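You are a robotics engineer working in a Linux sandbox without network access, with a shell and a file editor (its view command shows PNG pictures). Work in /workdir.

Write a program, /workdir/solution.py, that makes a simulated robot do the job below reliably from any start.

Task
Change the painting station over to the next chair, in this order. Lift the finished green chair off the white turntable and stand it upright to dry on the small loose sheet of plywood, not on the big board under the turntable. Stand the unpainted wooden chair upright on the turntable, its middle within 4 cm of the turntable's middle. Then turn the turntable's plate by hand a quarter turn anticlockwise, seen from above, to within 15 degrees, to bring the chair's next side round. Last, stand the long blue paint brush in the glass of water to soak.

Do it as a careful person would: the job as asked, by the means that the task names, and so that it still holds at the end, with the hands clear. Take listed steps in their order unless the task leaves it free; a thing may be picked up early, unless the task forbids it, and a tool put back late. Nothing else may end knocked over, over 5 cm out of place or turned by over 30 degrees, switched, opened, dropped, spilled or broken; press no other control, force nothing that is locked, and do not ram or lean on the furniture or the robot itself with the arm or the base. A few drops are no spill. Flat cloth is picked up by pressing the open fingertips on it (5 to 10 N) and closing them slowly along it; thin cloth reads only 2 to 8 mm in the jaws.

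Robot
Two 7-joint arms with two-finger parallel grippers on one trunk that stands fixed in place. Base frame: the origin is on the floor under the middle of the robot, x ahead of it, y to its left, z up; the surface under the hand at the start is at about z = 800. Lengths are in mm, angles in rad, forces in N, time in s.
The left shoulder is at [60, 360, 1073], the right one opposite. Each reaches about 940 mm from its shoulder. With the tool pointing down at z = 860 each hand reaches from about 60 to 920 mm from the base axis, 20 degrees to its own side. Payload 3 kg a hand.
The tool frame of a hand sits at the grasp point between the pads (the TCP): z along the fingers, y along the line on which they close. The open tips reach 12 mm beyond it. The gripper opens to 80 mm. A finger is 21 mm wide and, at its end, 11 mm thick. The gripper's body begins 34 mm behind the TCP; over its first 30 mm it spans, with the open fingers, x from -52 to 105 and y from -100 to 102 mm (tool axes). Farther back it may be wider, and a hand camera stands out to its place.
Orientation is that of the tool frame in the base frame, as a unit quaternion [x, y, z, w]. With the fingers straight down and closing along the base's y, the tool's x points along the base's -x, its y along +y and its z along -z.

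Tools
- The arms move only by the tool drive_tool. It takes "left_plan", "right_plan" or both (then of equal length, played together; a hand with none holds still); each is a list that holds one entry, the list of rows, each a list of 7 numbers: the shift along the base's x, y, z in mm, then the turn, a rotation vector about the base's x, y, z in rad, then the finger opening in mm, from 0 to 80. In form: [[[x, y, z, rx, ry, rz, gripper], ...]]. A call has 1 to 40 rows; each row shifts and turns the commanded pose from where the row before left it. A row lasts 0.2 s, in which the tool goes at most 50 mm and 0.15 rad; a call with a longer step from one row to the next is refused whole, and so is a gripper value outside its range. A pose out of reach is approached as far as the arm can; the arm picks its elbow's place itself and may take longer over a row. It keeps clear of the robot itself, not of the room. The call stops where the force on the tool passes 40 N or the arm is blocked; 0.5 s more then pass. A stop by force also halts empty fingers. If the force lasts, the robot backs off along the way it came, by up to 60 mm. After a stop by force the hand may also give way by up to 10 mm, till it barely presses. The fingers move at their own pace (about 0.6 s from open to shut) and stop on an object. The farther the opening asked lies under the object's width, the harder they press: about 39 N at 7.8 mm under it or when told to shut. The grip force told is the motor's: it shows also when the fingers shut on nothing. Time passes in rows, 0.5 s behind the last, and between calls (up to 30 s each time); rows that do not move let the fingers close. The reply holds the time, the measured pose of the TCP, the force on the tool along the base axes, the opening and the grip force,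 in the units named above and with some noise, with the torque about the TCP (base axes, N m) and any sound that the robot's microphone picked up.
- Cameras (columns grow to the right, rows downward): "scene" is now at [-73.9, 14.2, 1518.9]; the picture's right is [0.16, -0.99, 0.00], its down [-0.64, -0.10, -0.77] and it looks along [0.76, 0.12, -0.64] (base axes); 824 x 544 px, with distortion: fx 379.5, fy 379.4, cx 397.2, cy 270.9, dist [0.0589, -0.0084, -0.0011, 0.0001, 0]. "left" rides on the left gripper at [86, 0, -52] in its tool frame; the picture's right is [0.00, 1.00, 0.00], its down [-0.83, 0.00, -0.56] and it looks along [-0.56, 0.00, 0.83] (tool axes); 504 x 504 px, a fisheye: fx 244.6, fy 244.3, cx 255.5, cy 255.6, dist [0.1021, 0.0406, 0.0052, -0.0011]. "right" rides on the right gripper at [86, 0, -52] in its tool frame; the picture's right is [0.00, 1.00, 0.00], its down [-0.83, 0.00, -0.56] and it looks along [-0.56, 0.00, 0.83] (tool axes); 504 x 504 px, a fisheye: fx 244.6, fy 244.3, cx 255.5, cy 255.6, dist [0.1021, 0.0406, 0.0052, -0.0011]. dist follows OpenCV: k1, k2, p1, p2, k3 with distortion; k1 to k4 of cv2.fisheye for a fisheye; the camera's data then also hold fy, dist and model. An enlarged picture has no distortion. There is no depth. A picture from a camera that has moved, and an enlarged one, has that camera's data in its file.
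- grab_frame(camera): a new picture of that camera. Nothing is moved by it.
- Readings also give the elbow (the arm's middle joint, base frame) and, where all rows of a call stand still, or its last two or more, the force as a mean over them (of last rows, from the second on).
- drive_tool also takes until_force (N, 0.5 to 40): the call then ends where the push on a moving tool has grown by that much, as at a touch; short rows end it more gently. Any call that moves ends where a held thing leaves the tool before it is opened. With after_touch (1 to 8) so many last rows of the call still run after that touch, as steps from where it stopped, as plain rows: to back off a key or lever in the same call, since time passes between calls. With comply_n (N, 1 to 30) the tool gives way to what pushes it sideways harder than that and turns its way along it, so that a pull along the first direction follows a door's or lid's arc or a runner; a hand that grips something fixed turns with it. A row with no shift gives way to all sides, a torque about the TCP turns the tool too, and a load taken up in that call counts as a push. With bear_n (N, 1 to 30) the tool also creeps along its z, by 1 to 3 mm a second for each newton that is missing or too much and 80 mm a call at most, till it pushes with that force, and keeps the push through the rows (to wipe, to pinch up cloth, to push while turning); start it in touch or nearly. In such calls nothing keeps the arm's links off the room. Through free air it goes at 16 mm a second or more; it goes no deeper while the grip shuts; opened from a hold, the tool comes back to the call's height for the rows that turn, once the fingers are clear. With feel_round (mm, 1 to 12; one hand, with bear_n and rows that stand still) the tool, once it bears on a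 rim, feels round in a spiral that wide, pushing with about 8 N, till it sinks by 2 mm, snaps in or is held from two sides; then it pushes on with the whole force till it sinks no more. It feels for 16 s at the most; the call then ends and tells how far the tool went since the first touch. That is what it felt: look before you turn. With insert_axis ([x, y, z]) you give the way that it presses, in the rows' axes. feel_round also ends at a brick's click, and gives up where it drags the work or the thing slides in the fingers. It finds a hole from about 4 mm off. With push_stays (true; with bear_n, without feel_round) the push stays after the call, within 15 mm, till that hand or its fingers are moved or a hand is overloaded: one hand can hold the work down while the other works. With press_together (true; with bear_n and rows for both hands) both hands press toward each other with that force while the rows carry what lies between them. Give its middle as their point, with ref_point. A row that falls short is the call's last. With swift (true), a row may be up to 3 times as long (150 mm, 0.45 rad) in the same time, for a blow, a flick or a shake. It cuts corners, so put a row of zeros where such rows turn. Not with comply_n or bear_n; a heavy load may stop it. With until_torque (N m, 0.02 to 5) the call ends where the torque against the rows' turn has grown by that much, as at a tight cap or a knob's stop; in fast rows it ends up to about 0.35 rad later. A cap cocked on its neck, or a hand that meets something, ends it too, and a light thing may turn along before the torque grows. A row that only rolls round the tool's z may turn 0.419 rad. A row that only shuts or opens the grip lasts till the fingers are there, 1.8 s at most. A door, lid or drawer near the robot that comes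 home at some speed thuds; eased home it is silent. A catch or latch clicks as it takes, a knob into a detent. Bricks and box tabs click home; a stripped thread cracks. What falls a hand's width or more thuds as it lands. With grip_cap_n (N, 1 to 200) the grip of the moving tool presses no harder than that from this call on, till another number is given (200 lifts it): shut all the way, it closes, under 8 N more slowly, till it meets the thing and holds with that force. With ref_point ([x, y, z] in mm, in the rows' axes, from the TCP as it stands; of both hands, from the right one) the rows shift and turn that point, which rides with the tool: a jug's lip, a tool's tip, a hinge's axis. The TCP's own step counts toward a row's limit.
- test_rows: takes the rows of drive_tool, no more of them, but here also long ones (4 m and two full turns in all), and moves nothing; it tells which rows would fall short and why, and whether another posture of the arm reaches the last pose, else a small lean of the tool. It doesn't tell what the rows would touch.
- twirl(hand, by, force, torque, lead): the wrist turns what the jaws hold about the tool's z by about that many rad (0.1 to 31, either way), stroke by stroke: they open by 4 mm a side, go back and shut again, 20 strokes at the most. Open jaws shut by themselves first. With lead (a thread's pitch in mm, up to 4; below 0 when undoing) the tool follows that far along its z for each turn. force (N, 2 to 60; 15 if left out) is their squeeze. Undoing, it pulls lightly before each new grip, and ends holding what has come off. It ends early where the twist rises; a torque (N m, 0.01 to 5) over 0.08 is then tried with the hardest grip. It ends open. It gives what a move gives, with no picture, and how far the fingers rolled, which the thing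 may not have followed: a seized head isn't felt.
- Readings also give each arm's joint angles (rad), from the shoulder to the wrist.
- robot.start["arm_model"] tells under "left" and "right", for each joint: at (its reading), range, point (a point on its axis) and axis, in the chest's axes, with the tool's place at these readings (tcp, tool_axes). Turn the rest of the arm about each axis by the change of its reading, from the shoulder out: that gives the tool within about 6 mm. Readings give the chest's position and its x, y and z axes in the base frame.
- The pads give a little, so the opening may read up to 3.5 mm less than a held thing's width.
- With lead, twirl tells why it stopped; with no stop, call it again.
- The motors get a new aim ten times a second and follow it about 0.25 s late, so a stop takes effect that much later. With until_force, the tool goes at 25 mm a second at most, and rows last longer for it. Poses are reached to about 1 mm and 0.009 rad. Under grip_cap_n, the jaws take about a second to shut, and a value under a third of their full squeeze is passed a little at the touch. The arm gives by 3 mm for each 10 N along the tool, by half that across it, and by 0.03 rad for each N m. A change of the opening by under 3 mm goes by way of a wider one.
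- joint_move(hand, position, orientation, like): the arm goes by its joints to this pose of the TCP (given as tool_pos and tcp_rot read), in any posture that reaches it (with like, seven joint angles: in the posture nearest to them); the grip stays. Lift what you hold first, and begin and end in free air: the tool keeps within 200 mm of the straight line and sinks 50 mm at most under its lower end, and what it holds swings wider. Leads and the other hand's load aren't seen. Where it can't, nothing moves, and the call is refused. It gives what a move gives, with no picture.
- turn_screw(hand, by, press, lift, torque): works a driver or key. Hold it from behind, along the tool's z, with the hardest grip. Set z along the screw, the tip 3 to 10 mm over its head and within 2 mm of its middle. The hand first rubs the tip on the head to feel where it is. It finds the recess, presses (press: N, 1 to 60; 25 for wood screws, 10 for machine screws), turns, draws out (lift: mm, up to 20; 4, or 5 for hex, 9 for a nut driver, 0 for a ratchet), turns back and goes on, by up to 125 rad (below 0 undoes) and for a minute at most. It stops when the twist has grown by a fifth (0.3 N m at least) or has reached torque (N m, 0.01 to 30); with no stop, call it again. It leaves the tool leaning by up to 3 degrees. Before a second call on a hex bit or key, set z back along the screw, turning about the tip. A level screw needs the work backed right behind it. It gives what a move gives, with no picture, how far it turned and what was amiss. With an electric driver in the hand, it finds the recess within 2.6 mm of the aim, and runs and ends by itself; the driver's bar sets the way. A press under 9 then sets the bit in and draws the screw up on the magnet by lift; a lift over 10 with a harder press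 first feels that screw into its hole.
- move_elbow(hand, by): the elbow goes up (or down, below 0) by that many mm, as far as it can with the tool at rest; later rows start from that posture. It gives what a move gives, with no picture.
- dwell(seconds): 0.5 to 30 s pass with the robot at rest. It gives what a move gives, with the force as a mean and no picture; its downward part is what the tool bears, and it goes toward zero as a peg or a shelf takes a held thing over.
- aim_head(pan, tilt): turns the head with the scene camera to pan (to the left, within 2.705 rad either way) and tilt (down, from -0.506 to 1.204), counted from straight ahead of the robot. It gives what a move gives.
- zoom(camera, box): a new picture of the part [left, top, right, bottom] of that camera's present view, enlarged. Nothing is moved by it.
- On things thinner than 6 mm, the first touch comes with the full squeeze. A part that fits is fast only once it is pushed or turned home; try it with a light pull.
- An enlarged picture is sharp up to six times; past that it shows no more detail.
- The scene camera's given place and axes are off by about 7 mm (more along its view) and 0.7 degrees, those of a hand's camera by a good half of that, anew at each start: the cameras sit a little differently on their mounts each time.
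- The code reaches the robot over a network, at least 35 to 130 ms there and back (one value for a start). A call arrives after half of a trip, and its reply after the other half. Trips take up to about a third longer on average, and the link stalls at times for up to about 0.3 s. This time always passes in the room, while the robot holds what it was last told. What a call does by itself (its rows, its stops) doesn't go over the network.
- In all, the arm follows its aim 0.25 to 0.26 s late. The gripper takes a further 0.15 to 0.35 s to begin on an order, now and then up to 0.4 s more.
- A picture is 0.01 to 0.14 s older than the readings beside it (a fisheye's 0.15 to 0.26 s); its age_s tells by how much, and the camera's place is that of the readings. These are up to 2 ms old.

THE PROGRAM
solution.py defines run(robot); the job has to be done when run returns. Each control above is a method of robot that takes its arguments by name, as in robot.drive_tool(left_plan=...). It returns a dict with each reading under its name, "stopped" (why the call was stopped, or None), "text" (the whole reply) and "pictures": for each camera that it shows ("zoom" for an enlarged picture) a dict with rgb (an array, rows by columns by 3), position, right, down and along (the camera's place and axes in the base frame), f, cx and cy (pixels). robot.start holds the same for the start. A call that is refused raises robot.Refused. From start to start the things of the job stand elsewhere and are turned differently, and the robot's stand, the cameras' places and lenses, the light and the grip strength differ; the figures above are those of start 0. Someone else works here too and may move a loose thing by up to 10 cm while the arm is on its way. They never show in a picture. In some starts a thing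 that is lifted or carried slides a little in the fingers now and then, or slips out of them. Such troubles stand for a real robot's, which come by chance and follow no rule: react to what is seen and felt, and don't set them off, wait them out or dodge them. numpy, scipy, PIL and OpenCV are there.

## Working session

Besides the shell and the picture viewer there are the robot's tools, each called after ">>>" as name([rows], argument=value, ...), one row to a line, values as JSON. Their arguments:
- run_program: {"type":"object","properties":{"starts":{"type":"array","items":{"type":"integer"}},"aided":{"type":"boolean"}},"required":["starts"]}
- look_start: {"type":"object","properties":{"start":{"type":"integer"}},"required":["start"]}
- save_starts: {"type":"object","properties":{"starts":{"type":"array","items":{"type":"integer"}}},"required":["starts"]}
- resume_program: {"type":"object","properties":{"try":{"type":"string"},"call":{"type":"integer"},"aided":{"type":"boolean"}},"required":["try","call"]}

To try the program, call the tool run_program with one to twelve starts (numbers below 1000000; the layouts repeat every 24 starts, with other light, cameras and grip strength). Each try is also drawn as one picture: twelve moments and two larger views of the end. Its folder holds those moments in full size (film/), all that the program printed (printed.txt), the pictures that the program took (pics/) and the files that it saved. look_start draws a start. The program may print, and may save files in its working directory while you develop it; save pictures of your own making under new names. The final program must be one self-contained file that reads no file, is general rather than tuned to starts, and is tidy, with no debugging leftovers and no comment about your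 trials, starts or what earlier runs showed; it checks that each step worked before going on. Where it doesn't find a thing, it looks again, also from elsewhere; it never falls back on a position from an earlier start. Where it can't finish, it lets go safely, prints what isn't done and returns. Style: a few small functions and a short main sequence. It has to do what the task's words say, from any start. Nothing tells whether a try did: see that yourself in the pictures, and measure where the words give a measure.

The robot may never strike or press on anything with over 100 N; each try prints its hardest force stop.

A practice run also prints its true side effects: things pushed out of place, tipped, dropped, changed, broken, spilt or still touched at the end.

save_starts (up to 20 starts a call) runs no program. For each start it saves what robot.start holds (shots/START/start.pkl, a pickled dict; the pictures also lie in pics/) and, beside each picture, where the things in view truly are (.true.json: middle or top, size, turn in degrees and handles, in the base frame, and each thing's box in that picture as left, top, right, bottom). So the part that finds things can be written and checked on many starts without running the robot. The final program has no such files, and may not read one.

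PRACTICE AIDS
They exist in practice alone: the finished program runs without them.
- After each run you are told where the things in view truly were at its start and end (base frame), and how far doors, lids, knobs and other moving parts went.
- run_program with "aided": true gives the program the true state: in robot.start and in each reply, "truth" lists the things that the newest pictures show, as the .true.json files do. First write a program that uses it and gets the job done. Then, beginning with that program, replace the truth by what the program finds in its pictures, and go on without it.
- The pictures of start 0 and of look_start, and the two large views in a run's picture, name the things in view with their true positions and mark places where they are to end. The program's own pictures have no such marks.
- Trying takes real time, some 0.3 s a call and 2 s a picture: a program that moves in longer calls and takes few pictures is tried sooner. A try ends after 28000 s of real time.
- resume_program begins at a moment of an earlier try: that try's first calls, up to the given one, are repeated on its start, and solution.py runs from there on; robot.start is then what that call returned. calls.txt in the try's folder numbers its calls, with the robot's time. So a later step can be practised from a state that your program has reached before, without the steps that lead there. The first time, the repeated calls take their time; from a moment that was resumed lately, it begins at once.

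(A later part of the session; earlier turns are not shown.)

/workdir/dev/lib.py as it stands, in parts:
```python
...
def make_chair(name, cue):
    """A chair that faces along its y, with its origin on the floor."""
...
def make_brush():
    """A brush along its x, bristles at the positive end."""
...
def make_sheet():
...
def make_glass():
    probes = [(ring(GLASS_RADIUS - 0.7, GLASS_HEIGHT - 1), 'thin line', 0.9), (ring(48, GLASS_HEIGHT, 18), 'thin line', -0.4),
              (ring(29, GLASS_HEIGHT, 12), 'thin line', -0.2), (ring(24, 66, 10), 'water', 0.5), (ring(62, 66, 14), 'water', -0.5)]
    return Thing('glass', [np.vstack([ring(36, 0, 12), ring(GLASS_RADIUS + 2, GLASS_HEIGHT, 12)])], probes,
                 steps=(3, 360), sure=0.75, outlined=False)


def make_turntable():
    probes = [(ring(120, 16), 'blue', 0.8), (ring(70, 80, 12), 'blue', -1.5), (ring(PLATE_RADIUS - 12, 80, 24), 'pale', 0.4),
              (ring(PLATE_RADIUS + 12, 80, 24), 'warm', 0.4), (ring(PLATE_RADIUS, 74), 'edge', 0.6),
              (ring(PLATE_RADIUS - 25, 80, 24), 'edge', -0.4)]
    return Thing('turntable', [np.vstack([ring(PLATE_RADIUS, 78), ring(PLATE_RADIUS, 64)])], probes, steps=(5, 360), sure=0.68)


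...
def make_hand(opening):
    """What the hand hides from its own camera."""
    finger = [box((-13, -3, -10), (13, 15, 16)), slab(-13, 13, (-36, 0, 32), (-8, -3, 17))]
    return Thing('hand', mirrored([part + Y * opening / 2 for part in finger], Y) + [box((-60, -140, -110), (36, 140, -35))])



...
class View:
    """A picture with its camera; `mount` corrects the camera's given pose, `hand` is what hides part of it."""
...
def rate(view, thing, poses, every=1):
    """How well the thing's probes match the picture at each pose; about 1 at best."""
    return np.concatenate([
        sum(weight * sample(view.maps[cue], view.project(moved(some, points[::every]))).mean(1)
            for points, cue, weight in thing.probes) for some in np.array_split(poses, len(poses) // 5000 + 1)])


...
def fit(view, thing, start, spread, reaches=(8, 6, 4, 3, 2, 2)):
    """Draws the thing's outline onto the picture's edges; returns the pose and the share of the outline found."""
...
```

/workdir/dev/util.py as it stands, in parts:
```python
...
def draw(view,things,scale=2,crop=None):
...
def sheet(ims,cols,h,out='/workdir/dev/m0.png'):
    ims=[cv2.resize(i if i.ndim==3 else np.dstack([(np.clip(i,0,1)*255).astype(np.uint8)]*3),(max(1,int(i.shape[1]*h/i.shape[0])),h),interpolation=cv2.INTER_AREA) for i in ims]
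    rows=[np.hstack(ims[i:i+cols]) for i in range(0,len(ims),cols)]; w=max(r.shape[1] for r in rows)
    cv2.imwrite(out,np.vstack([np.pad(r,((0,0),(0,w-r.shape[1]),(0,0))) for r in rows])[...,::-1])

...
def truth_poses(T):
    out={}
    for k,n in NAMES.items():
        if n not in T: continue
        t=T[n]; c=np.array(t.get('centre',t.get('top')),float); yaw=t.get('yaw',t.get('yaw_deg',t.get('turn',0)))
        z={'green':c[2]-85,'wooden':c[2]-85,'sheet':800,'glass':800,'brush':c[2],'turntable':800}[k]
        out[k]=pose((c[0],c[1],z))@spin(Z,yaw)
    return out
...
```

View /workdir/runs/008_start4/film.png

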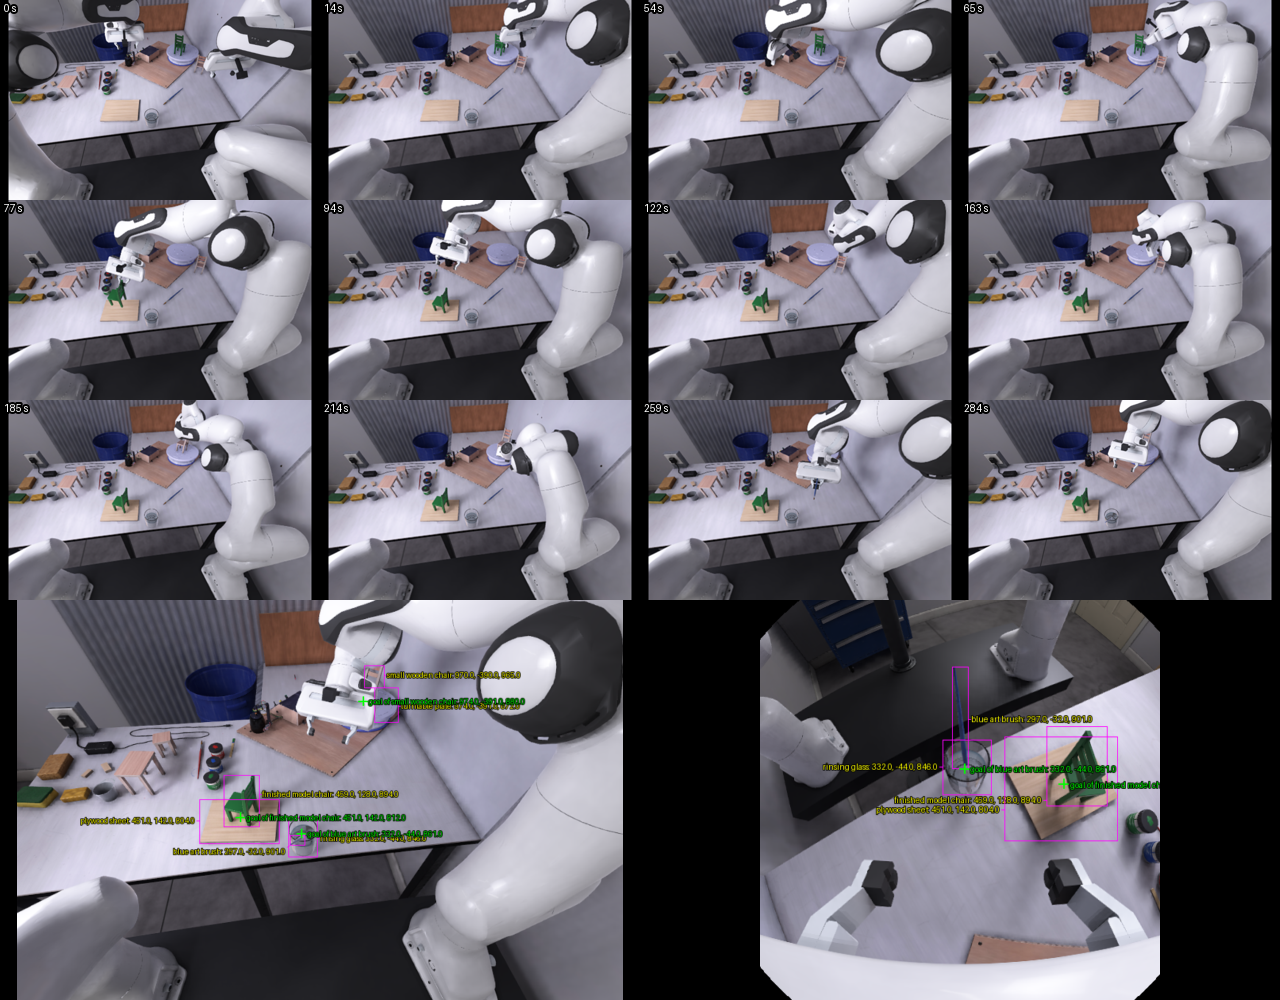

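```bash
cd /workdir/dev; cat >> util.py <<'EOF'
def load(run,k):
    d=pickle.load(open(f'/workdir/runs/{run}/view{k:02d}.pkl','rb')); p=dict(d['picture']); p['rgb']=cv2.imdecode(d['png'],1)
    h=make_hand(d['width']); h.pose=d['tool']; v=View(p,d['mount'],h); v.d=d; v.TP=truth_poses(d['truth']); return v
THINGS=dict(green=make_chair('green chair','green'),wooden=make_chair('wooden chair','wood'),brush=make_brush(),sheet=make_sheet(),glass=make_glass(),turntable=make_turntable())
EOF
python3 - <<'EOF'
from util import *
ims=[]
for k,n in [(1,'green'),(4,'green'),(5,'green'),(7,'green'),(1,'wooden'),(8,'wooden'),(9,'wooden'),(12,'wooden')]:
    v=load('008_start4',k); th=THINGS[n]; ims.append(draw(v,[(th,v.TP[n])],3,40))
    at,sh=fit(v,th,v.TP[n],(15,15,0,0,0,.15)); at2,sh2=fit(v,th,v.TP[n],(10,10,10,.15,.15,.15))
    print(k,n,'level',(at-v.TP[n])[:3,3],'%.2f %.2f'%(sh,rate(v,th,at[None])[0]),'free',(at2-v.TP[n])[:3,3],'%.2f %.2f'%(sh2,rate(v,th,at2[None])[0]),'dist',np.linalg.norm(v.camera[:3,3]-at[:3,3]).round())
sheet(ims,4,480)
EOF
```

```text
1 green level [-2.54  0.14 -0.  ] 0.72 0.86 free [ 6.33 -0.52 -5.72] 0.92 0.87 dist 424.0
4 green level [-2.18  1.08 -0.  ] 0.63 0.62 free [-1.82 -0.57 -6.75] 0.74 0.64 dist 308.0
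5 green level [-1.44  0.91 -0.  ] 0.67 0.57 free [ 0.4  -0.33 -8.51] 0.85 0.56 dist 292.0
7 green level [-4.06 -0.4  -0.  ] 0.69 0.78 free [-2.33 -1.92 -6.57] 0.85 0.74 dist 405.0
1 wooden level [-1.76 -2.6  -0.  ] 0.73 0.77 free [ 2.04 -4.37 -3.81] 0.84 0.74 dist 394.0
8 wooden level [-2.69  1.86 -0.  ] 0.78 0.72 free [-1.08 -1.8  -8.96] 0.97 0.74 dist 376.0
9 wooden level [-0.75  1.33 -0.  ] 0.76 0.77 free [  7.64   1.36 -10.8 ] 0.72 0.75 dist 413.0
12 wooden level [-1.73  0.95 -0.  ] 0.75 0.70 free [-2.56 -1.83 -4.11] 0.89 0.65 dist 302.0
```

View /workdir/dev/m0.png

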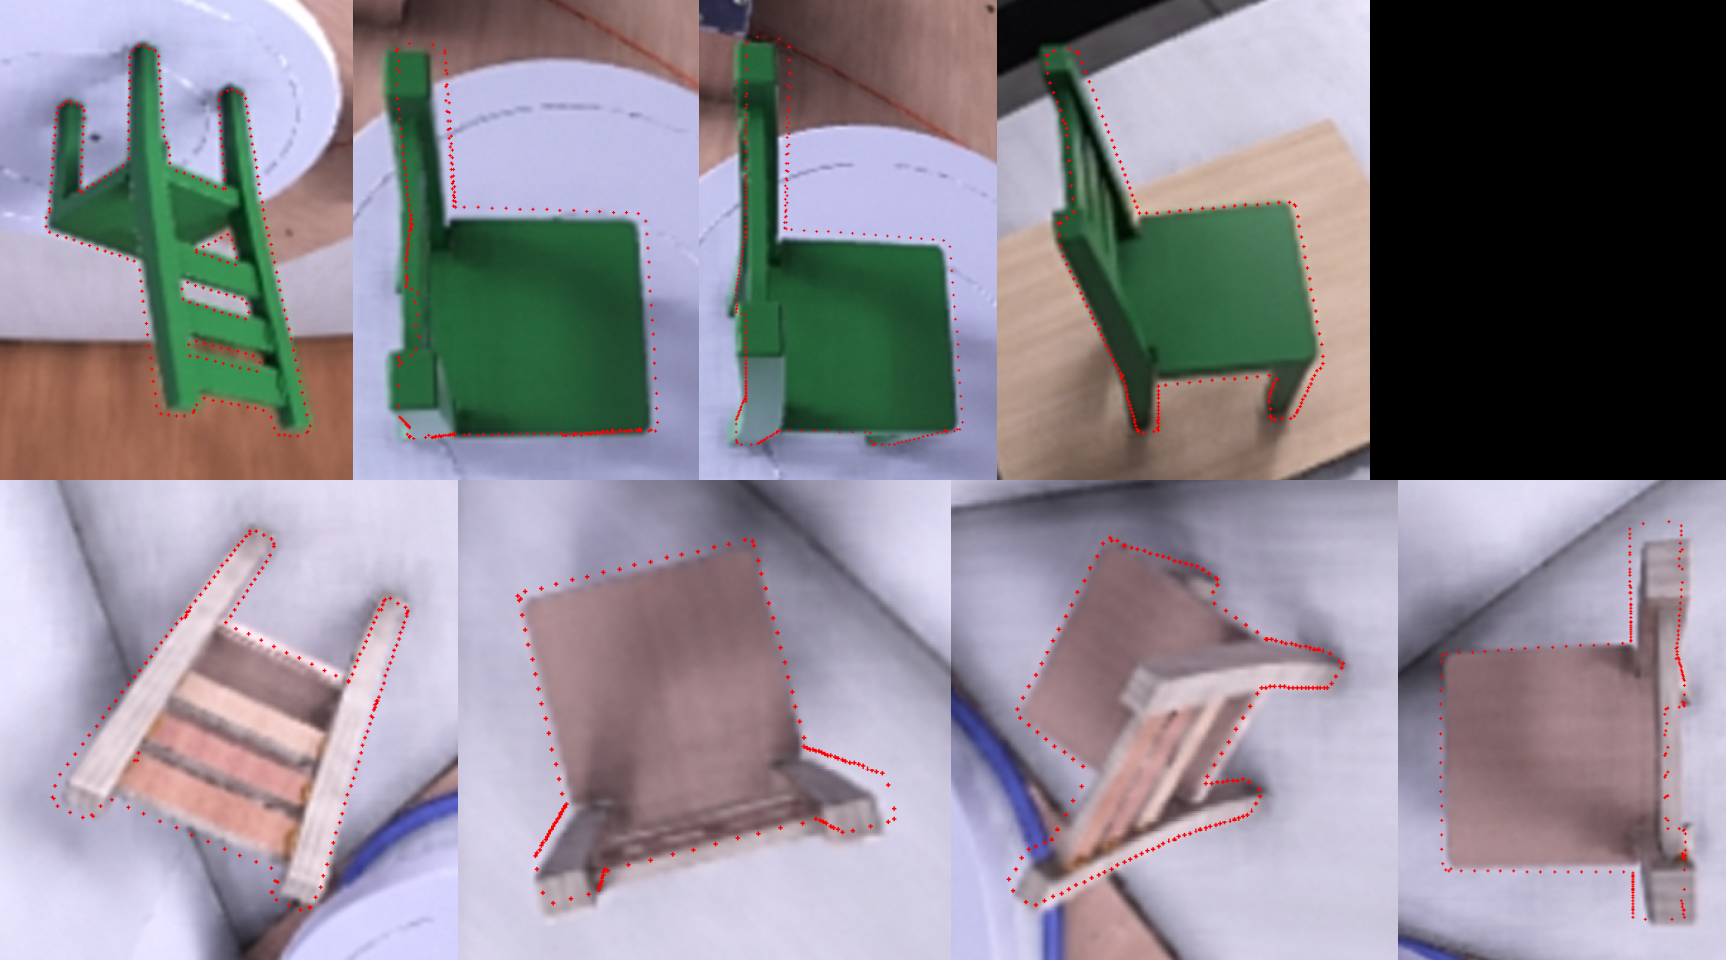

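```bash
cd /workdir; wc -l src/*.py; cat src/a_geom.py src/b_arm.py
```

```text
  104 src/a_geom.py
  139 src/b_arm.py
  175 src/c_things.py
  153 src/d_vision.py
   35 src/e_find.py
   92 src/f_station.py
  134 src/g_eyes.py
  200 src/h_hand.py
   78 src/m_main.py
 1110 total
"""Changes the painting station over to the next chair. Lengths in mm, poses as 4x4 matrices."""
import itertools
from collections import namedtuple

import cv2
import numpy as np
from scipy.spatial import ConvexHull
from scipy.spatial.distance import cdist
from scipy.spatial.transform import Rotation

X, Y, Z = np.eye(3)
CROSS = np.cross(np.eye(3), np.eye(3)[:, None]).reshape(3, 9)
TABLE_Z, SHEET_Z, PLATE_Z = 800.0, 809.0, 880.0
PLATE_RADIUS, GLASS_RADIUS, GLASS_HEIGHT = 140.0, 39.0, 92.0
HIGH = PLATE_Z + 185  # above everything on the table


class Failed(Exception):
    """A step could not be done."""


# ---------------------------------------------------------------- geometry

def unit(v):
    return v / (np.linalg.norm(v, axis=-1, keepdims=True) + 1e-12)


def pose(position=(0, 0, 0), turn=(0, 0, 0)):
    """Pose (or poses) from a position and a rotation vector."""
    position, turn = np.broadcast_arrays(np.array(position, float), np.array(turn, float))
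    angle = np.linalg.norm(turn, axis=-1)[..., None, None] + 1e-12
    K = (turn @ CROSS).reshape(turn.shape + (3,)) / angle
    T = np.zeros(position.shape[:-1] + (4, 4))
    T[..., :3, :3], T[..., :3, 3], T[..., 3, 3] = np.eye(3) + np.sin(angle) * K + (1 - np.cos(angle)) * K @ K, position, 1
    return T


def spin(axis, degrees):
    return pose(turn=np.multiply.outer(np.radians(degrees), axis))


def frame(position, y, z):
    """Pose with the given z axis and, as nearly as may be, the given y axis."""
    x = unit(np.cross(y, z))
    return np.vstack([np.column_stack([x, np.cross(unit(z), x), unit(z), position]), [0, 0, 0, 1]])


def moved(T, points):
    return points @ np.swapaxes(T[..., :3, :3], -1, -2) + T[..., None, :3, 3]


def rotation_vector(R):
    sines = R.reshape(R.shape[:-2] + (9,)) @ CROSS.T / 2
    cosine = (np.trace(R, axis1=-2, axis2=-1) - 1) / 2
    if cosine.min() < -0.9999:
        return Rotation.from_matrix(R).as_rotvec()
    return unit(sines) * np.arctan2(np.linalg.norm(sines, axis=-1), cosine)[..., None]


def turn_between(A, B):
    """Rotation vector, in base axes, that takes A's orientation to B's."""
    return rotation_vector(B[..., :3, :3] @ np.swapaxes(A[..., :3, :3], -1, -2))


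def heading(T):
    """Degrees by which a pose is turned about the vertical."""
    return np.degrees(np.arctan2(T[1, 0], T[0, 0]))


def line(A, B, step=20.0, step_turn=0.08):
    """Evenly spaced poses from A (left out) to B; for rows of poses, equally many in each row."""
    A, B = np.broadcast_arrays(A, B)
    shift, turn = (B - A)[..., None, :3, 3], turn_between(A, B)[..., None, :]
    count = int(max(np.linalg.norm(shift, axis=-1).max() / step, np.linalg.norm(turn, axis=-1).max() / step_turn)) + 1
    share = np.arange(1, count + 1)[:, None] / count
    return pose(A[..., None, :3, 3] + share * shift, share * turn) @ pose(turn=turn_between(np.eye(4), A)[..., None, :])


def hoisted(T, points, level):
    """The poses raised, where need be, till none of their points is under the level."""
    return pose(np.maximum(0, level - moved(T, points)[..., 2].min(-1))[..., None] * Z) @ T


def cheapest(costs, surcharge, rivals=5):
    """Index and sum of the least cost plus surcharge(index), among the first few that have a finite one."""
    totals = {}
    for i in np.argsort(costs):
        if len(totals) >= rivals or costs[i] >= min(totals.values(), default=np.inf):
            break
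        total = costs[i] + surcharge(i)
        if np.isfinite(total):
            totals[i] = total
    return min(totals.items(), key=lambda item: item[1], default=(None, np.inf))


def grid(*axes):
    return np.stack(np.meshgrid(*axes, indexing='ij'), -1).reshape(-1, len(axes))


def box_skin(low, high, step):
    """Points on the surface of a box."""
    points = grid(*[np.linspace(a, b, int(abs(b - a) / step) + 2) for a, b in zip(low, high)])
    return points[(np.isclose(points, low) | np.isclose(points, high)).any(1)]


# ---------------------------------------------------------------- the arm

PALM = np.vstack([box_skin((-34, -102, -100), (34, 102, -34), 17), box_skin((-52, -25, -100), (-34, 25, -34), 25),
                  box_skin((50, -22, -85), (105, 22, -34), 18)])


def fingers(opening):
    """Points on both fingers, in the tool frame."""
    one = np.vstack([box_skin((-10.5, 0, -8), (10.5, 11, 12), 11), box_skin((-10.5, 4, -34), (10.5, 24, -20), 14)])
    one = one + Y * opening / 2
    return np.vstack([one, one * (1, -1, 1)])


HAND = np.vstack([PALM, fingers(80)])


class Arm:
    """Kinematics of one arm and its moves; the robot's last reply is kept in `state`."""

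    def __init__(self, robot, side):
        model = robot.start['arm_model'][side]
        chest = np.array(robot.start['chest position'])
        self.robot, self.side, self.state, self.opening = robot, side, robot.start, 80.0
        self.home, self.axes = np.array(model['at']), unit(np.array(model['axis']))
        self.points = model['point'] + chest
        self.low, self.high = np.array(model['range']).T + [[0.06], [-0.06]]
        self.low[3] = 0.52
        self.tool_home = frame(model['tcp'] + chest, *np.array(model['tool_axes'])[1:])
        self.shoulder, self.wall = self.points[0], None

    def read(self, name):
        return np.array(self.state[f'{self.side}_{name}'])

    @property
    def tool(self):
        return pose(self.read('tool_pos'), Rotation.from_quat(self.read('tcp_rot')).as_rotvec())

    @property
    def joints(self):
        return self.read('joint angles')

    def forward(self, q):
        """Tool poses, joint places and joint axes for rows of joint angles."""
        links = pose(self.points, (q - self.home)[..., None] * self.axes) @ pose(-self.points)
        for j in range(1, 7):
            links[:, j] = links[:, j - 1] @ links[:, j]
        return links[:, 6] @ self.tool_home, moved(links, self.points[:, None])[:, :, 0], (links[..., :3, :3] @ self.axes[..., None])[..., 0]

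    def solve(self, targets, q, rounds=6, relax=0.0):
        """Joint angles near q that reach the targets, and which do; relax draws them off the limits and the wall."""
        for _ in range(rounds):
            tool, places, axes = self.forward(q)
            error = np.hstack([(targets[:, :3, 3] - tool[:, :3, 3]) / 300, turn_between(tool, targets)])
            J = np.concatenate([np.cross(axes, tool[:, None, :3, 3] - places) / 300, axes], 2).transpose(0, 2, 1)
            wish = relax * (np.clip(q, self.low + 0.5, self.high - 0.5) - q - q * (0, 0, 0.4, 0, 0.1, 0, 0))
            if relax and self.wall is not None:
                crowded = np.clip(1.8 - (places[:, 3:4] - self.wall[:3, 3]) @ self.wall[:3, 1] / 100, 0, 1)
                wish[:, :3] += relax * crowded * (np.cross(axes[:, :3], places[:, 3:4] - places[:, :3]) @ self.wall[:3, 1]) / 200
            damping = (1e-4 + 0.05 * (error ** 2).sum(1))[:, None, None] * np.eye(6)
            step = wish + (J.mT @ np.linalg.solve(J @ J.mT + damping, error[..., None] - J @ wish[..., None]))[..., 0]
            q = np.clip(q + step / np.maximum(1, np.abs(step).max(1, keepdims=True) / 0.5), self.low, self.high)
        return q, np.linalg.norm(error, axis=1) < 0.006

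    def strain(self, q):
        """How awkward the postures are."""
        tight = np.maximum(0, 1 - np.minimum(q - self.low, self.high - q) / 0.4)
        return (tight ** 2).sum(-1) + 0.15 * q[..., 2] ** 2 + 0.08 * q[..., 4] ** 2

    def postures(self, targets):
        """For each target the easiest posture, and its strain (inf where out of reach)."""
        seeds = np.tile(self.home, (3 * len(targets), 1))
        seeds[:, 6] = np.tile(self.low[6] + np.array([0.15, 0.5, 0.85]) * (self.high[6] - self.low[6]), len(targets))
        goals = np.repeat(targets, 3, 0)
        q, reached = self.solve(goals, self.solve(goals, seeds, 24, 0.4)[0])
        strain = np.where(reached, self.strain(q), np.inf).reshape(-1, 3)
        return q.reshape(-1, 3, 7)[np.arange(len(targets)), strain.argmin(1)], strain.min(1)

    def follow(self, q, stops):
        """Joint angles along straight moves from postures q through rows of stops, and each way's effort (or inf)."""
        paths = np.concatenate([line(a, b, 35, 0.14) for a, b in zip(stops, stops[1:])], 1)
        tracks = np.tile(np.broadcast_to(q, (len(paths), 7))[:, None], (1, paths.shape[1] + 1, 1))
        able = np.ones(len(paths), bool)
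        for k in range(paths.shape[1]):
            if able.any():
                tracks[able, k + 1], reached = self.solve(paths[able, k], tracks[able, k], 4)
                able[able] = reached
        steps = np.linalg.norm(np.diff(tracks, axis=1), axis=2)
        return tracks, np.where(able & (steps.max(1) < 0.7), self.strain(tracks).max(1) + 0.15 * steps.sum(1), np.inf)

    def balls(self, q):
        """Centres and radii of balls that cover the arm from the upper arm to the flange."""
        tool, places, axes = self.forward(q)
        elbow, wrist, last, along = places[:, 3], places[:, 5], places[:, 6], tool[:, :3, 2]
        centres = [places[:, 2], elbow + 30 * axes[:, 3], elbow - 30 * axes[:, 3], wrist + 35 * axes[:, 5],
                   wrist - 35 * axes[:, 5]] + [elbow + s * (wrist - elbow) for s in (0.25, 0.5, 0.75)]
        centres += [tool[:, :3, 3] - back * along for back in (130, 170, 210, 240)]
        return np.stack(centres, 1), np.array([65, 65, 65, 58, 58, 78, 78, 78, 52, 52, 52, 50])

    def call(self, name, **arguments):
        self.state = getattr(self.robot, name)(**arguments)
        return self.state['stopped']

    def drive(self, path, **options):
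        """Leads the tool through the poses; returns why it was stopped, or None."""
        for first in range(0, len(path), 40):
            poses = np.concatenate([[self.tool], path[first:first + 40]])
            rows = np.c_[np.diff(poses[:, :3, 3], axis=0), turn_between(poses[:-1], poses[1:]),
                         np.full(len(poses) - 1, self.opening)]
            if self.call('drive_tool', **{f'{self.side}_plan': [rows.tolist()]}, **options):
                return self.state['stopped']
        return None

    def go(self, target, step=20.0, **options):
        return self.drive(line(self.tool, target, step), **options)

    def reach(self, target, step=20.0, **options):
        """Like go, but the tool has to get there."""
        if self.go(target, step, **options):
            raise Failed(f"the hand was stopped: {self.state['stopped']}")
        if np.linalg.norm(moved(self.tool, HAND) - moved(target, HAND), axis=1).max() > 8:
            raise Failed('the arm fell short of a pose')

    def grip(self, opening, **options):
        """Moves the fingers and returns the opening that they reach."""
        self.opening = float(opening)
        self.call('drive_tool', **{f'{self.side}_plan': [[[0.0] * 6 + [self.opening]] * 6]}, **options)
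        return float(self.read('width'))

    def swing(self, goal):
        """Goes to a posture along the straight way of the joints."""
        start = self.joints
        hops = int(np.abs(goal - start).max() / 0.9) + 1
        for q in np.linspace(start, goal, hops + 1)[1:]:
            tool = self.forward(q[None])[0][0]
            if self.call('joint_move', hand=self.side, position=tool[:3, 3].tolist(), like=q.tolist(),
                         orientation=Rotation.from_matrix(tool[:3, :3]).as_quat().tolist()):
                raise Failed(f"the arm was stopped on its way: {self.state['stopped']}")
```

```bash
cd /workdir; cat src/c_things.py src/d_vision.py src/e_find.py
```

```text
# ---------------------------------------------------------------- shapes of the things

# The tool's pose on a thing, the opening to come with, the width that the jaws should read, and a cost.
Grasp = namedtuple('Grasp', 'tool opening width cost')


def box(low, high):
    return grid(*zip(low, high))


def ring(radius, z, count=36):
    angles = np.arange(count) * 2 * np.pi / count
    return np.c_[radius * np.cos(angles), radius * np.sin(angles), np.full(count, z)]


def slab(x0, x1, *levels):
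    """Corners of a part from x0 to x1 wide, given by levels (z, least y, greatest y)."""
    return np.array([(x, y, z) for x in (x0, x1) for z, *ys in levels for y in ys], float)


def creases(corners, step):
    """Points along the sharp edges of a convex part, each with the edge's direction."""
    hull, points = ConvexHull(corners), []
    for i, j in zip(np.repeat(range(len(hull.simplices)), 3), hull.neighbors.ravel()):
        if i < j and hull.equations[i, :3] @ hull.equations[j, :3] < 0.8:
            a, b = corners[np.intersect1d(hull.simplices[i], hull.simplices[j])]
            count = int(np.linalg.norm(b - a) / step) + 1
            points += [(a + (b - a) * (k + 0.5) / count, unit(b - a)) for k in range(count)]
    return np.array(points)


class Thing:
    """A shape of convex parts, with its pose once it has been seen.

    probes: (points, the cue that they should show, weight); heart: (point, cue) that is sure to show;
    steps: mm and degrees between the poses that a search tries; rests: the ways in which it may lie;
    sure: the score from which a sighting is believed; outlined: whether its outline is fitted too.
    """

    def __init__(self, name, parts, probes=(), heart=None, steps=(4, 360), sure=0.5, outlined=True,
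                 grasps=(), rests=(np.eye(4),)):
        self.name, self.probes, self.heart, self.steps, self.sure = name, probes, heart, steps, sure
        self.outlined, self.grasps, self.rests, self.pose = outlined, list(grasps), rests, None
        self.corners = np.vstack(parts)
        self.edges = np.vstack([creases(part, np.ptp(self.corners, axis=0).sum() / 70) for part in parts])
        self.faces = [np.unique(ConvexHull(part).equations.round(4), axis=0) for part in parts]

    def shift(self, A, B):
        """How far the thing's corners lie apart between two poses; a round thing's turn doesn't count."""
        points = self.corners if self.steps[1] < 360 else np.zeros((1, 3))
        return np.linalg.norm(moved(A, points) - moved(B, points), axis=-1).max(-1)

    def distance(self, points):
        """How far the points lie outside the thing."""
        local = self.pose[:3, :3].T @ (points.reshape(-1, 3) - self.pose[:3, 3]).T
        gaps = np.maximum(self.corners.min(0)[:, None] - local, local - self.corners.max(0)[:, None]).max(0)
        near = gaps < 110
        gaps[near] = np.min([(faces[:, :3] @ local[:, near] + faces[:, 3:]).max(0) for faces in self.faces], axis=0)
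        return gaps.reshape(points.shape[:-1])

    def covers(self, eye, points):
        """Which rays from the eye through the points meet the thing; all in its own frame."""
        met = np.zeros(len(points), bool)
        for faces in self.faces:
            slope = (points - eye) @ faces[:, :3].T
            reach = -(faces[:, :3] @ eye + faces[:, 3]) / np.where(slope == 0, 1e-9, slope)
            met |= np.where(slope < 0, reach, 0).max(1) < np.where(slope >= 0, reach, np.inf).min(1)
        return met


def mirrored(parts, axis=X):
    return parts + [part * (1 - 2 * axis) for part in parts]


def back_y(z):
    """Middle of a chair's leaning back at a height."""
    return -24.3 - 0.152 * (z - 70)


def make_chair(name, cue):
    """A chair that faces along its y, with its origin on the floor."""
    parts = [box((-35, -26, 61), (35, 45, 70))]
    parts += mirrored([box((24, 34, 0), (34.3, 44.3, 61)), slab(24, 34.3, (0, -26.5, -17.5), (70, -31, -17.5)),
                       slab(24, 34.3, (70, -31, -17.5), (169.5, -44, -35))])
    parts += [slab(-24, 24, *[(h, back_y(h) - 2, back_y(h) + 2) for h in (z - 7, z + 7)]) for z in (107, 132, 154.5)]
    legs = grid((-29, 29), (-23, 39), (12, 30, 48))
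    back = grid((-29, 29), [0], (85, 105, 125, 145, 163)), grid((-12, 12), [0], (107, 132, 154.5))
    back = np.vstack(back) + np.outer(back_y(np.vstack(back)[:, 2]), Y)
    air = np.array([(x, back_y(z), z) for x, z in [(0, 85), (-10, 85), (10, 85), (0, 180), (-20, 184), (20, 184)]])
    air = np.vstack([air, grid((-54, 54), [-34], (110, 150)), grid((-20, 20), (-8, -62), (135, 160))])
    probes = [(legs, cue, 0.3), (back, cue, 0.5), (grid((-22, 0, 22), (-10, 30), [68]), cue, 0.2), (air, cue, -0.5)]
    rests = [np.eye(4), spin(Y, 90), spin(Y, -90), spin(X, 96), spin(X, -129), spin(X, -90)]
    rests += [spin(axis, tilt) for tilt in (18, 36, 54, 72) for axis in (X, -X, Y, -Y)]
    return Thing(name, parts, probes, (np.array([0, 9, 67]), cue.replace('wood', 'warm')), (6, 10), 0.65,
                 grasps=chair_grasps(), rests=rests)


def chair_grasps():
    """Grasps on one post, across both posts and across the seat, from above and from aside."""
    up, front, grasps = unit(Z - 0.152 * Y), unit(Y + 0.152 * Z), []
    for lean in np.radians(range(0, 91, 15)):
        c, s = np.cos(lean), np.sin(lean)
        for side in (-1, 1):
            grasps.append((frame((side * 28, back_y(155), 155), front, -c * up - s * side * X), 44, 8, 0.0))
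            grasps.append((frame((0, back_y(152), 152) - 2 * s * side * front, X, -c * up - s * side * front), 80, 67, 0.3))
        if 0.4 < lean < 1.4:
            grasps.append((frame((0, 31, 63), X, -c * Z - s * Y), 80, 67, 0.5))
    return [Grasp(tool @ spin(Z, roll), *rest) for tool, *rest in grasps for roll in (0, 180)]


def make_brush():
    """A brush along its x, bristles at the positive end."""
    def rod(*stations):
        return np.vstack([ring(radius, x, 6)[:, [2, 0, 1]] for x, radius in stations])

    handle = np.linspace(-105, 46, 14)
    probes = [(grid(handle, [0], [0]), 'blue', 0.8), (grid(handle[::2], (-13, 13), [0]), 'blue', -0.6),
              (grid((-124, -135, 60, 72), [0], [0]), 'blue', -0.3), (grid((88, 94, 100), [0], [0]), 'warm', 0.25),
              (grid((88, 100), (-13, 13), [0]), 'warm', -0.2)]
    grasps = [Grasp(pose((x, 0, -3)) @ spin(Y, pitch) @ frame((-10.5 * np.sign(pitch), 0, 12), Y * flip, -Z), 34, 6, cost + abs(pitch) / 30)
              for x, cost in ((-37, 0.0), (-55, 0.5), (-20, 0.4), (-75, 1.5), (5, 0.4), (35, 0.6), (60, 0.9), (80, 1.3))
              for pitch in (0, -15, 15, -30, 30) for flip in (1, -1)]
    return Thing('brush', [rod((-112.5, 1.8), (20, 5), (52, 3.6), (95, 3.6), (112.5, 1))], probes,
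                 (np.zeros(3), 'blue'), (3, 3), 0.6, False, grasps)


def make_sheet():
    def border(margin):
        a, b = 112.5 + margin, 82 + margin
        return np.vstack([grid(np.linspace(-100, 100, 6), (-b, b), [9]), grid((-a, a), np.linspace(-70, 70, 5), [9])])

    probes = [(border(-9), 'warm', 0.7), (grid((-60, 0, 60), (-35, 35), [9]), 'warm', 0.3), (border(14), 'warm', -1.3)]
    return Thing('plywood sheet', [box((-112.5, -82, 0), (112.5, 82, 9))], probes, (9 * Z, 'warm'), (10, 6), 0.75)


def make_glass():
    probes = [(ring(GLASS_RADIUS - 0.7, GLASS_HEIGHT - 1), 'thin line', 0.9), (ring(48, GLASS_HEIGHT, 18), 'thin line', -0.4),
              (ring(29, GLASS_HEIGHT, 12), 'thin line', -0.2), (ring(24, 66, 10), 'water', 0.5), (ring(62, 66, 14), 'water', -0.5)]
    return Thing('glass', [np.vstack([ring(36, 0, 12), ring(GLASS_RADIUS + 2, GLASS_HEIGHT, 12)])], probes,
                 steps=(3, 360), sure=0.75, outlined=False)


def make_turntable():
    probes = [(ring(120, 16), 'blue', 0.8), (ring(70, 80, 12), 'blue', -1.5), (ring(PLATE_RADIUS - 12, 80, 24), 'pale', 0.4),
              (ring(PLATE_RADIUS + 12, 80, 24), 'warm', 0.4), (ring(PLATE_RADIUS, 74), 'edge', 0.6),
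              (ring(PLATE_RADIUS - 25, 80, 24), 'edge', -0.4)]
    return Thing('turntable', [np.vstack([ring(PLATE_RADIUS, 78), ring(PLATE_RADIUS, 64)])], probes, steps=(5, 360), sure=0.68)


def make_wall():
    """The wall on the right, which runs along its x; its y points into the room."""
    along = np.linspace(150, 800, 40)
    return Thing('wall', [box((-2000, -500, -900), (3000, 0, 2000))],
                 [(grid(along, [0], [0]), 'crease', 1.0), (grid(along, [45], [0]), 'crease', -0.3)])


def make_pads():
    """The black pads of the open fingers, in the tool frame."""
    inside = grid((-5, 5), (-45, 45), (0, 6))
    outside = np.vstack([grid([0], (-34, 34, -56, 56), [4]), grid([12], (-46, 46), [14]), grid([-12], (-44, 44), [-6])])
    return Thing('finger pads', mirrored([box((-9, 40.3, -4.1), (9, 49, 10))], Y),
                 [(inside, 'black', 1), (outside, 'black', -0.7)])


def make_hand(opening):
    """What the hand hides from its own camera."""
    finger = [box((-13, -3, -10), (13, 15, 16)), slab(-13, 13, (-36, 0, 32), (-8, -3, 17))]
    return Thing('hand', mirrored([part + Y * opening / 2 for part in finger], Y) + [box((-60, -140, -110), (36, 140, -35))])



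# The brush's poses when it leans on the rim of the glass, in the glass's frame.
SOAKING = np.concatenate([spin(Z, np.arange(0, 360, 4)) @ pose((foot, 0, 9)) @ spin(Y, slope) @ pose(-112.5 * X)
                          for foot, slope in ((33, 50), (31, 53), (26, 56), (18, 60), (8, 65))])

# ---------------------------------------------------------------- seeing

def ramp(values, low, high):
    return np.clip((values - low) / (high - low), 0, 1)


def disc(size):
    return cv2.getStructuringElement(cv2.MORPH_ELLIPSE, (size, size))


def cue_maps(rgb):
    """Maps from 0 to 1 of what each pixel looks like, and the colour channels in which edges are sought."""
    r, g, b = cv2.split(np.log(cv2.GaussianBlur(rgb.astype(np.float32), (0, 0), 0.7) + 12))
    light, burnt = (r + g + b) / 3, rgb[..., 2] > 250
    neutral = (light >= np.percentile(light[~burnt], 55)) & ~burnt
    warm = r - b - np.percentile((r - b)[neutral], 35)
    warm[burnt] = np.minimum(warm[burnt], 0)
    light, green = [channel - np.median(channel[neutral]) for channel in (light, g - (r + b) / 2)]
    grey = neutral & (np.abs(warm) < 0.08)
    teal, sky = [cv2.blur(channel - np.median(channel[grey]), (3, 3)) for channel in (g - r, b - g)]
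    greenness, colour = green - np.abs(warm) / 2, cv2.merge([light * 0.5, warm * 1.5, green])
    maps = {'edge': ramp(np.linalg.norm(cv2.morphologyEx(cv2.blur(colour, (3, 3)), cv2.MORPH_GRADIENT, disc(7)), axis=2), 0.04, 0.15),
            'warm': ramp(warm, 0.08, 0.2) * ramp(-greenness, -0.15, -0.05),
            'wood': ramp(cv2.morphologyEx(np.maximum(warm, -0.02), cv2.MORPH_TOPHAT, disc(71)), 0.04, 0.13) * ramp(warm, 0.03, 0.08),
            'blue': ramp(-warm, 0.15, 0.45) * ramp(-greenness, -0.1, 0),
            'green': ramp(greenness, 0.05, 0.25),
            'black': ramp(-light, 0.55, 1.0),
            'pale': ramp(-np.abs(warm + 0.05), -0.25, -0.15) * ramp(light, -0.8, -0.5),
            'water': ramp(teal, 0.015, 0.04) * ramp(-teal, -0.2, -0.14) * ramp(-np.abs(sky - 0.02), -0.1, -0.06),
            'thin line': ramp(cv2.morphologyEx(light, cv2.MORPH_BLACKHAT, disc(9)), 0.03, 0.35) ** 0.7,
            'crease': ramp(cv2.morphologyEx(cv2.blur(light, (3, 3)), cv2.MORPH_BLACKHAT, disc(25)), 0, 0.8) ** 0.6
            * cv2.erode(ramp(-np.abs(warm), -0.25, -0.12), disc(11))}
    return maps, colour


class View:
    """A picture with its camera; `mount` corrects the camera's given pose, `hand` is what hides part of it."""

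    def __init__(self, picture, mount=np.eye(4), hand=None):
        self.picture, self.hand = picture, hand
        self.camera = frame(picture['position'], picture['down'], picture['along']) @ mount
        self.maps, self.colour = cue_maps(picture['rgb'])

    def project(self, points):
        p = self.picture
        x, y, z = np.moveaxis(moved(np.linalg.inv(self.camera), points).astype(np.float32), -1, 0)
        radius = np.hypot(x, y) + 1e-6
        k = [float(v) for v in p['dist']]
        if p['model'] == 'fisheye':
            t = np.arctan2(radius, z)
            terms = k
        else:
            t = np.minimum(radius / np.maximum(z, 1e-3), 2)
            terms = [k[0], k[1], k[4]]
        scale = t * (1 + t * t * np.polyval(np.float32(terms[::-1]), t * t)) / radius
        return np.stack([p['cx'] + p['f'] * x * scale, p['cy'] + p['fy'] * y * scale], -1).astype(np.float32)

    def shows(self, points):
        """Which points lie well within the picture and are not hidden by the hand."""
        uv, size = self.project(points), np.array(self.colour.shape[1::-1])
        seen = ((uv > 6) & (uv < size - 6)).all(1) & (np.linalg.norm(uv / size - 0.5, axis=1) < 0.56)
        if self.hand:
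            local = moved(np.linalg.inv(self.hand.pose), np.vstack([self.camera[:3, 3], points]))
            seen &= ~self.hand.covers(local[0], local[1:])
        return seen


def sample(image, uv):
    """The image's values at rows of pixel places."""
    return np.concatenate([cv2.remap(image, rows.astype(np.float32), None, cv2.INTER_LINEAR)
                           for rows in np.array_split(uv, len(uv) // 30000 + 1)])


def rate(view, thing, poses, every=1):
    """How well the thing's probes match the picture at each pose; about 1 at best."""
    return np.concatenate([
        sum(weight * sample(view.maps[cue], view.project(moved(some, points[::every]))).mean(1)
            for points, cue, weight in thing.probes) for some in np.array_split(poses, len(poses) // 5000 + 1)])


def polish(view, thing, start, spread):
    """Best-rated pose near start, and its rating; spread gives the freedom along and about the thing's axes."""
    noise, mean = np.random.default_rng(0).normal(size=(7, 160, 6)), np.zeros(6)
    for draws in noise:
        steps = mean + draws * spread
        best = steps[np.argsort(rate(view, thing, start @ pose(steps[:, :3], steps[:, 3:])))[-20:]]
        mean, spread = best.mean(0), best.std(0) * 1.15
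    found = start @ pose(mean[:3], mean[3:])
    return found, rate(view, thing, found[None])[0]


def likeliest(view, thing, poses, count):
    """The best-rated poses, no two of them alike."""
    if len(poses) > 20000:
        poses = poses[np.argsort(rate(view, thing, poses, 4))[-20000:]]
    poses, picked = poses[np.argsort(-rate(view, thing, poses))[:3000]], []
    while len(poses) and len(picked) < count:
        picked.append(poses[0])
        poses = poses[thing.shift(poses, poses[0]) > 25]
    return picked


def silhouette(view, thing, at):
    """Visible points of the thing's outline, and for each a point just outside it, in the thing's frame."""
    eye = np.linalg.solve(at, view.camera[:, 3])[:3]
    points, along = thing.edges[:, 0], thing.edges[:, 1]
    side = 0.7 * unit(np.cross(along, points - eye))
    one, other = thing.covers(eye, points + side), thing.covers(eye, points - side)
    keep = (one != other) & view.shows(moved(at, points))
    return points[keep], (points + np.where(one[:, None], -side, side))[keep]


def fit(view, thing, start, spread, reaches=(8, 6, 4, 3, 2, 2)):
    """Draws the thing's outline onto the picture's edges; returns the pose and the share of the outline found."""
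    step, nudges = np.zeros(6), np.diag([0.5] * 3 + [0.005] * 3)
    for reach in reaches:
        at = start @ pose(step[:3], step[3:])
        points, outside = silhouette(view, thing, at)
        if len(points) < 12:
            return start, 0.0
        uv = view.project(moved(at, points))
        normal = unit(view.project(moved(at, outside)) - uv)
        offsets = np.arange(-reach - 1, reach + 1.1, 0.5)
        profile = sample(view.colour, uv[:, None] + offsets[:, None] * normal[:, None])
        strength, offsets = np.linalg.norm(profile[:, 4:] - profile[:, :-4], axis=2), offsets[2:-2]
        vote = (strength * np.exp(-0.3 * (offsets / reach) ** 2) + 1e-4) ** 8
        miss = vote @ offsets / vote.sum(1)
        clear = ramp(strength.max(1), 0.03, 0.12)
        weight = clear / (1 + (3 * miss / reach) ** 2) / reach ** 2
        shifted = view.project(moved(at @ pose(nudges[:, :3], nudges[:, 3:]), points))
        J = ((shifted - uv) * normal).sum(2).T / nudges.diagonal()
        prior = np.diag(1 / (np.array(spread) + 1e-6) ** 2)
        step = step + np.linalg.solve(J.T * weight @ J + prior, J.T * weight @ miss - prior @ step)
    return start @ pose(step[:3], step[3:]), float(np.mean(clear * (np.abs(miss) < 1)))


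def calibrate(picture, tool):
    """Correction of the hand camera's given pose, from where its picture shows the open finger pads."""
    view, pads = View(picture), make_pads()
    near = likeliest(view, pads, tool @ pose(grid(*[np.arange(-9, 9.1, 1.5)] * 3)), 1)[0]
    seen, share = fit(view, pads, near, (5, 5, 5, 0.004, 0.004, 0.004), (10, 10, 8, 6, 4, 3, 2, 2))
    return np.linalg.inv(view.camera) @ tool @ np.linalg.inv(seen) @ view.camera, share


def find_wall(view, shoulder, hand):
    """Pose of the wall, from the dark crease where it meets the table, to the right of the hand."""
    wall, origin = make_wall(), shoulder * (1, 1, 0) + TABLE_Z * Z
    turns, offsets = grid(np.arange(-70, 70.1, 1), np.arange(100, 520, 6)).T
    poses = pose(origin) @ spin(Z, turns) @ pose(-offsets[:, None] * Y)
    poses = poses[np.einsum('na,na->n', hand - poses[:, :3, 3], poses[:, :3, 1]) > 70]
    return polish(view, wall, likeliest(view, wall, poses, 1)[0], np.array([0, 5, 0, 0, 0, 0.01]))



def resting(view, thing, spots, rest):
    """Poses in which the thing could lie that way on the spots, as far as the picture allows."""
    heart, cue = thing.heart or (np.zeros(3), None)
    centres = spots + (max(0.0, -moved(rest, thing.corners)[:, 2].min()) + rest[2, :3] @ heart) * Z
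    if cue and len(centres):
        centres = centres[sample(view.maps[cue], view.project(centres[:, None]))[:, 0] > 0.15]
    turns = spin(Z, np.arange(0, 360, thing.steps[1])) @ rest @ pose(-heart)
    return (pose(centres)[:, None] @ turns).reshape(-1, 4, 4) if len(centres) else turns[:0]


def settle(view, thing, start, level=True):
    """Refines a likely pose, level or (a thing that may tip) in every way, and returns it with its score."""
    turn = 0.0 if thing.steps[1] == 360 else 0.15
    if not thing.outlined:
        return polish(view, thing, start, np.array([3, 3, 0, 0, 0, turn / 5]))
    options = [((15, 15, 0, 0, 0, turn), 0.0)] if level and start[2, 2] > 0.9999 else []
    if len(thing.rests) > 1:
        options.append(((10, 10, 10, turn, turn, turn), 0.08))
    found = []
    for spread, doubt in options:
        at, share = fit(view, thing, start, spread)
        score = (share + rate(view, thing, at[None])[0]) / 2
        found.append((score - doubt, at, score))
    return max(found, key=lambda entry: entry[0])[1:]


def best_of(sightings):
    return max(sightings, key=lambda sighting: sighting[1], default=(None, 0.0))


def spot(view, thing, poses, count=6):
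    """Best pose of the thing in the picture, starting from the likeliest of these, and its score."""
    return best_of([settle(view, thing, start) for start in (likeliest(view, thing, poses, count) if len(poses) else [])])
```

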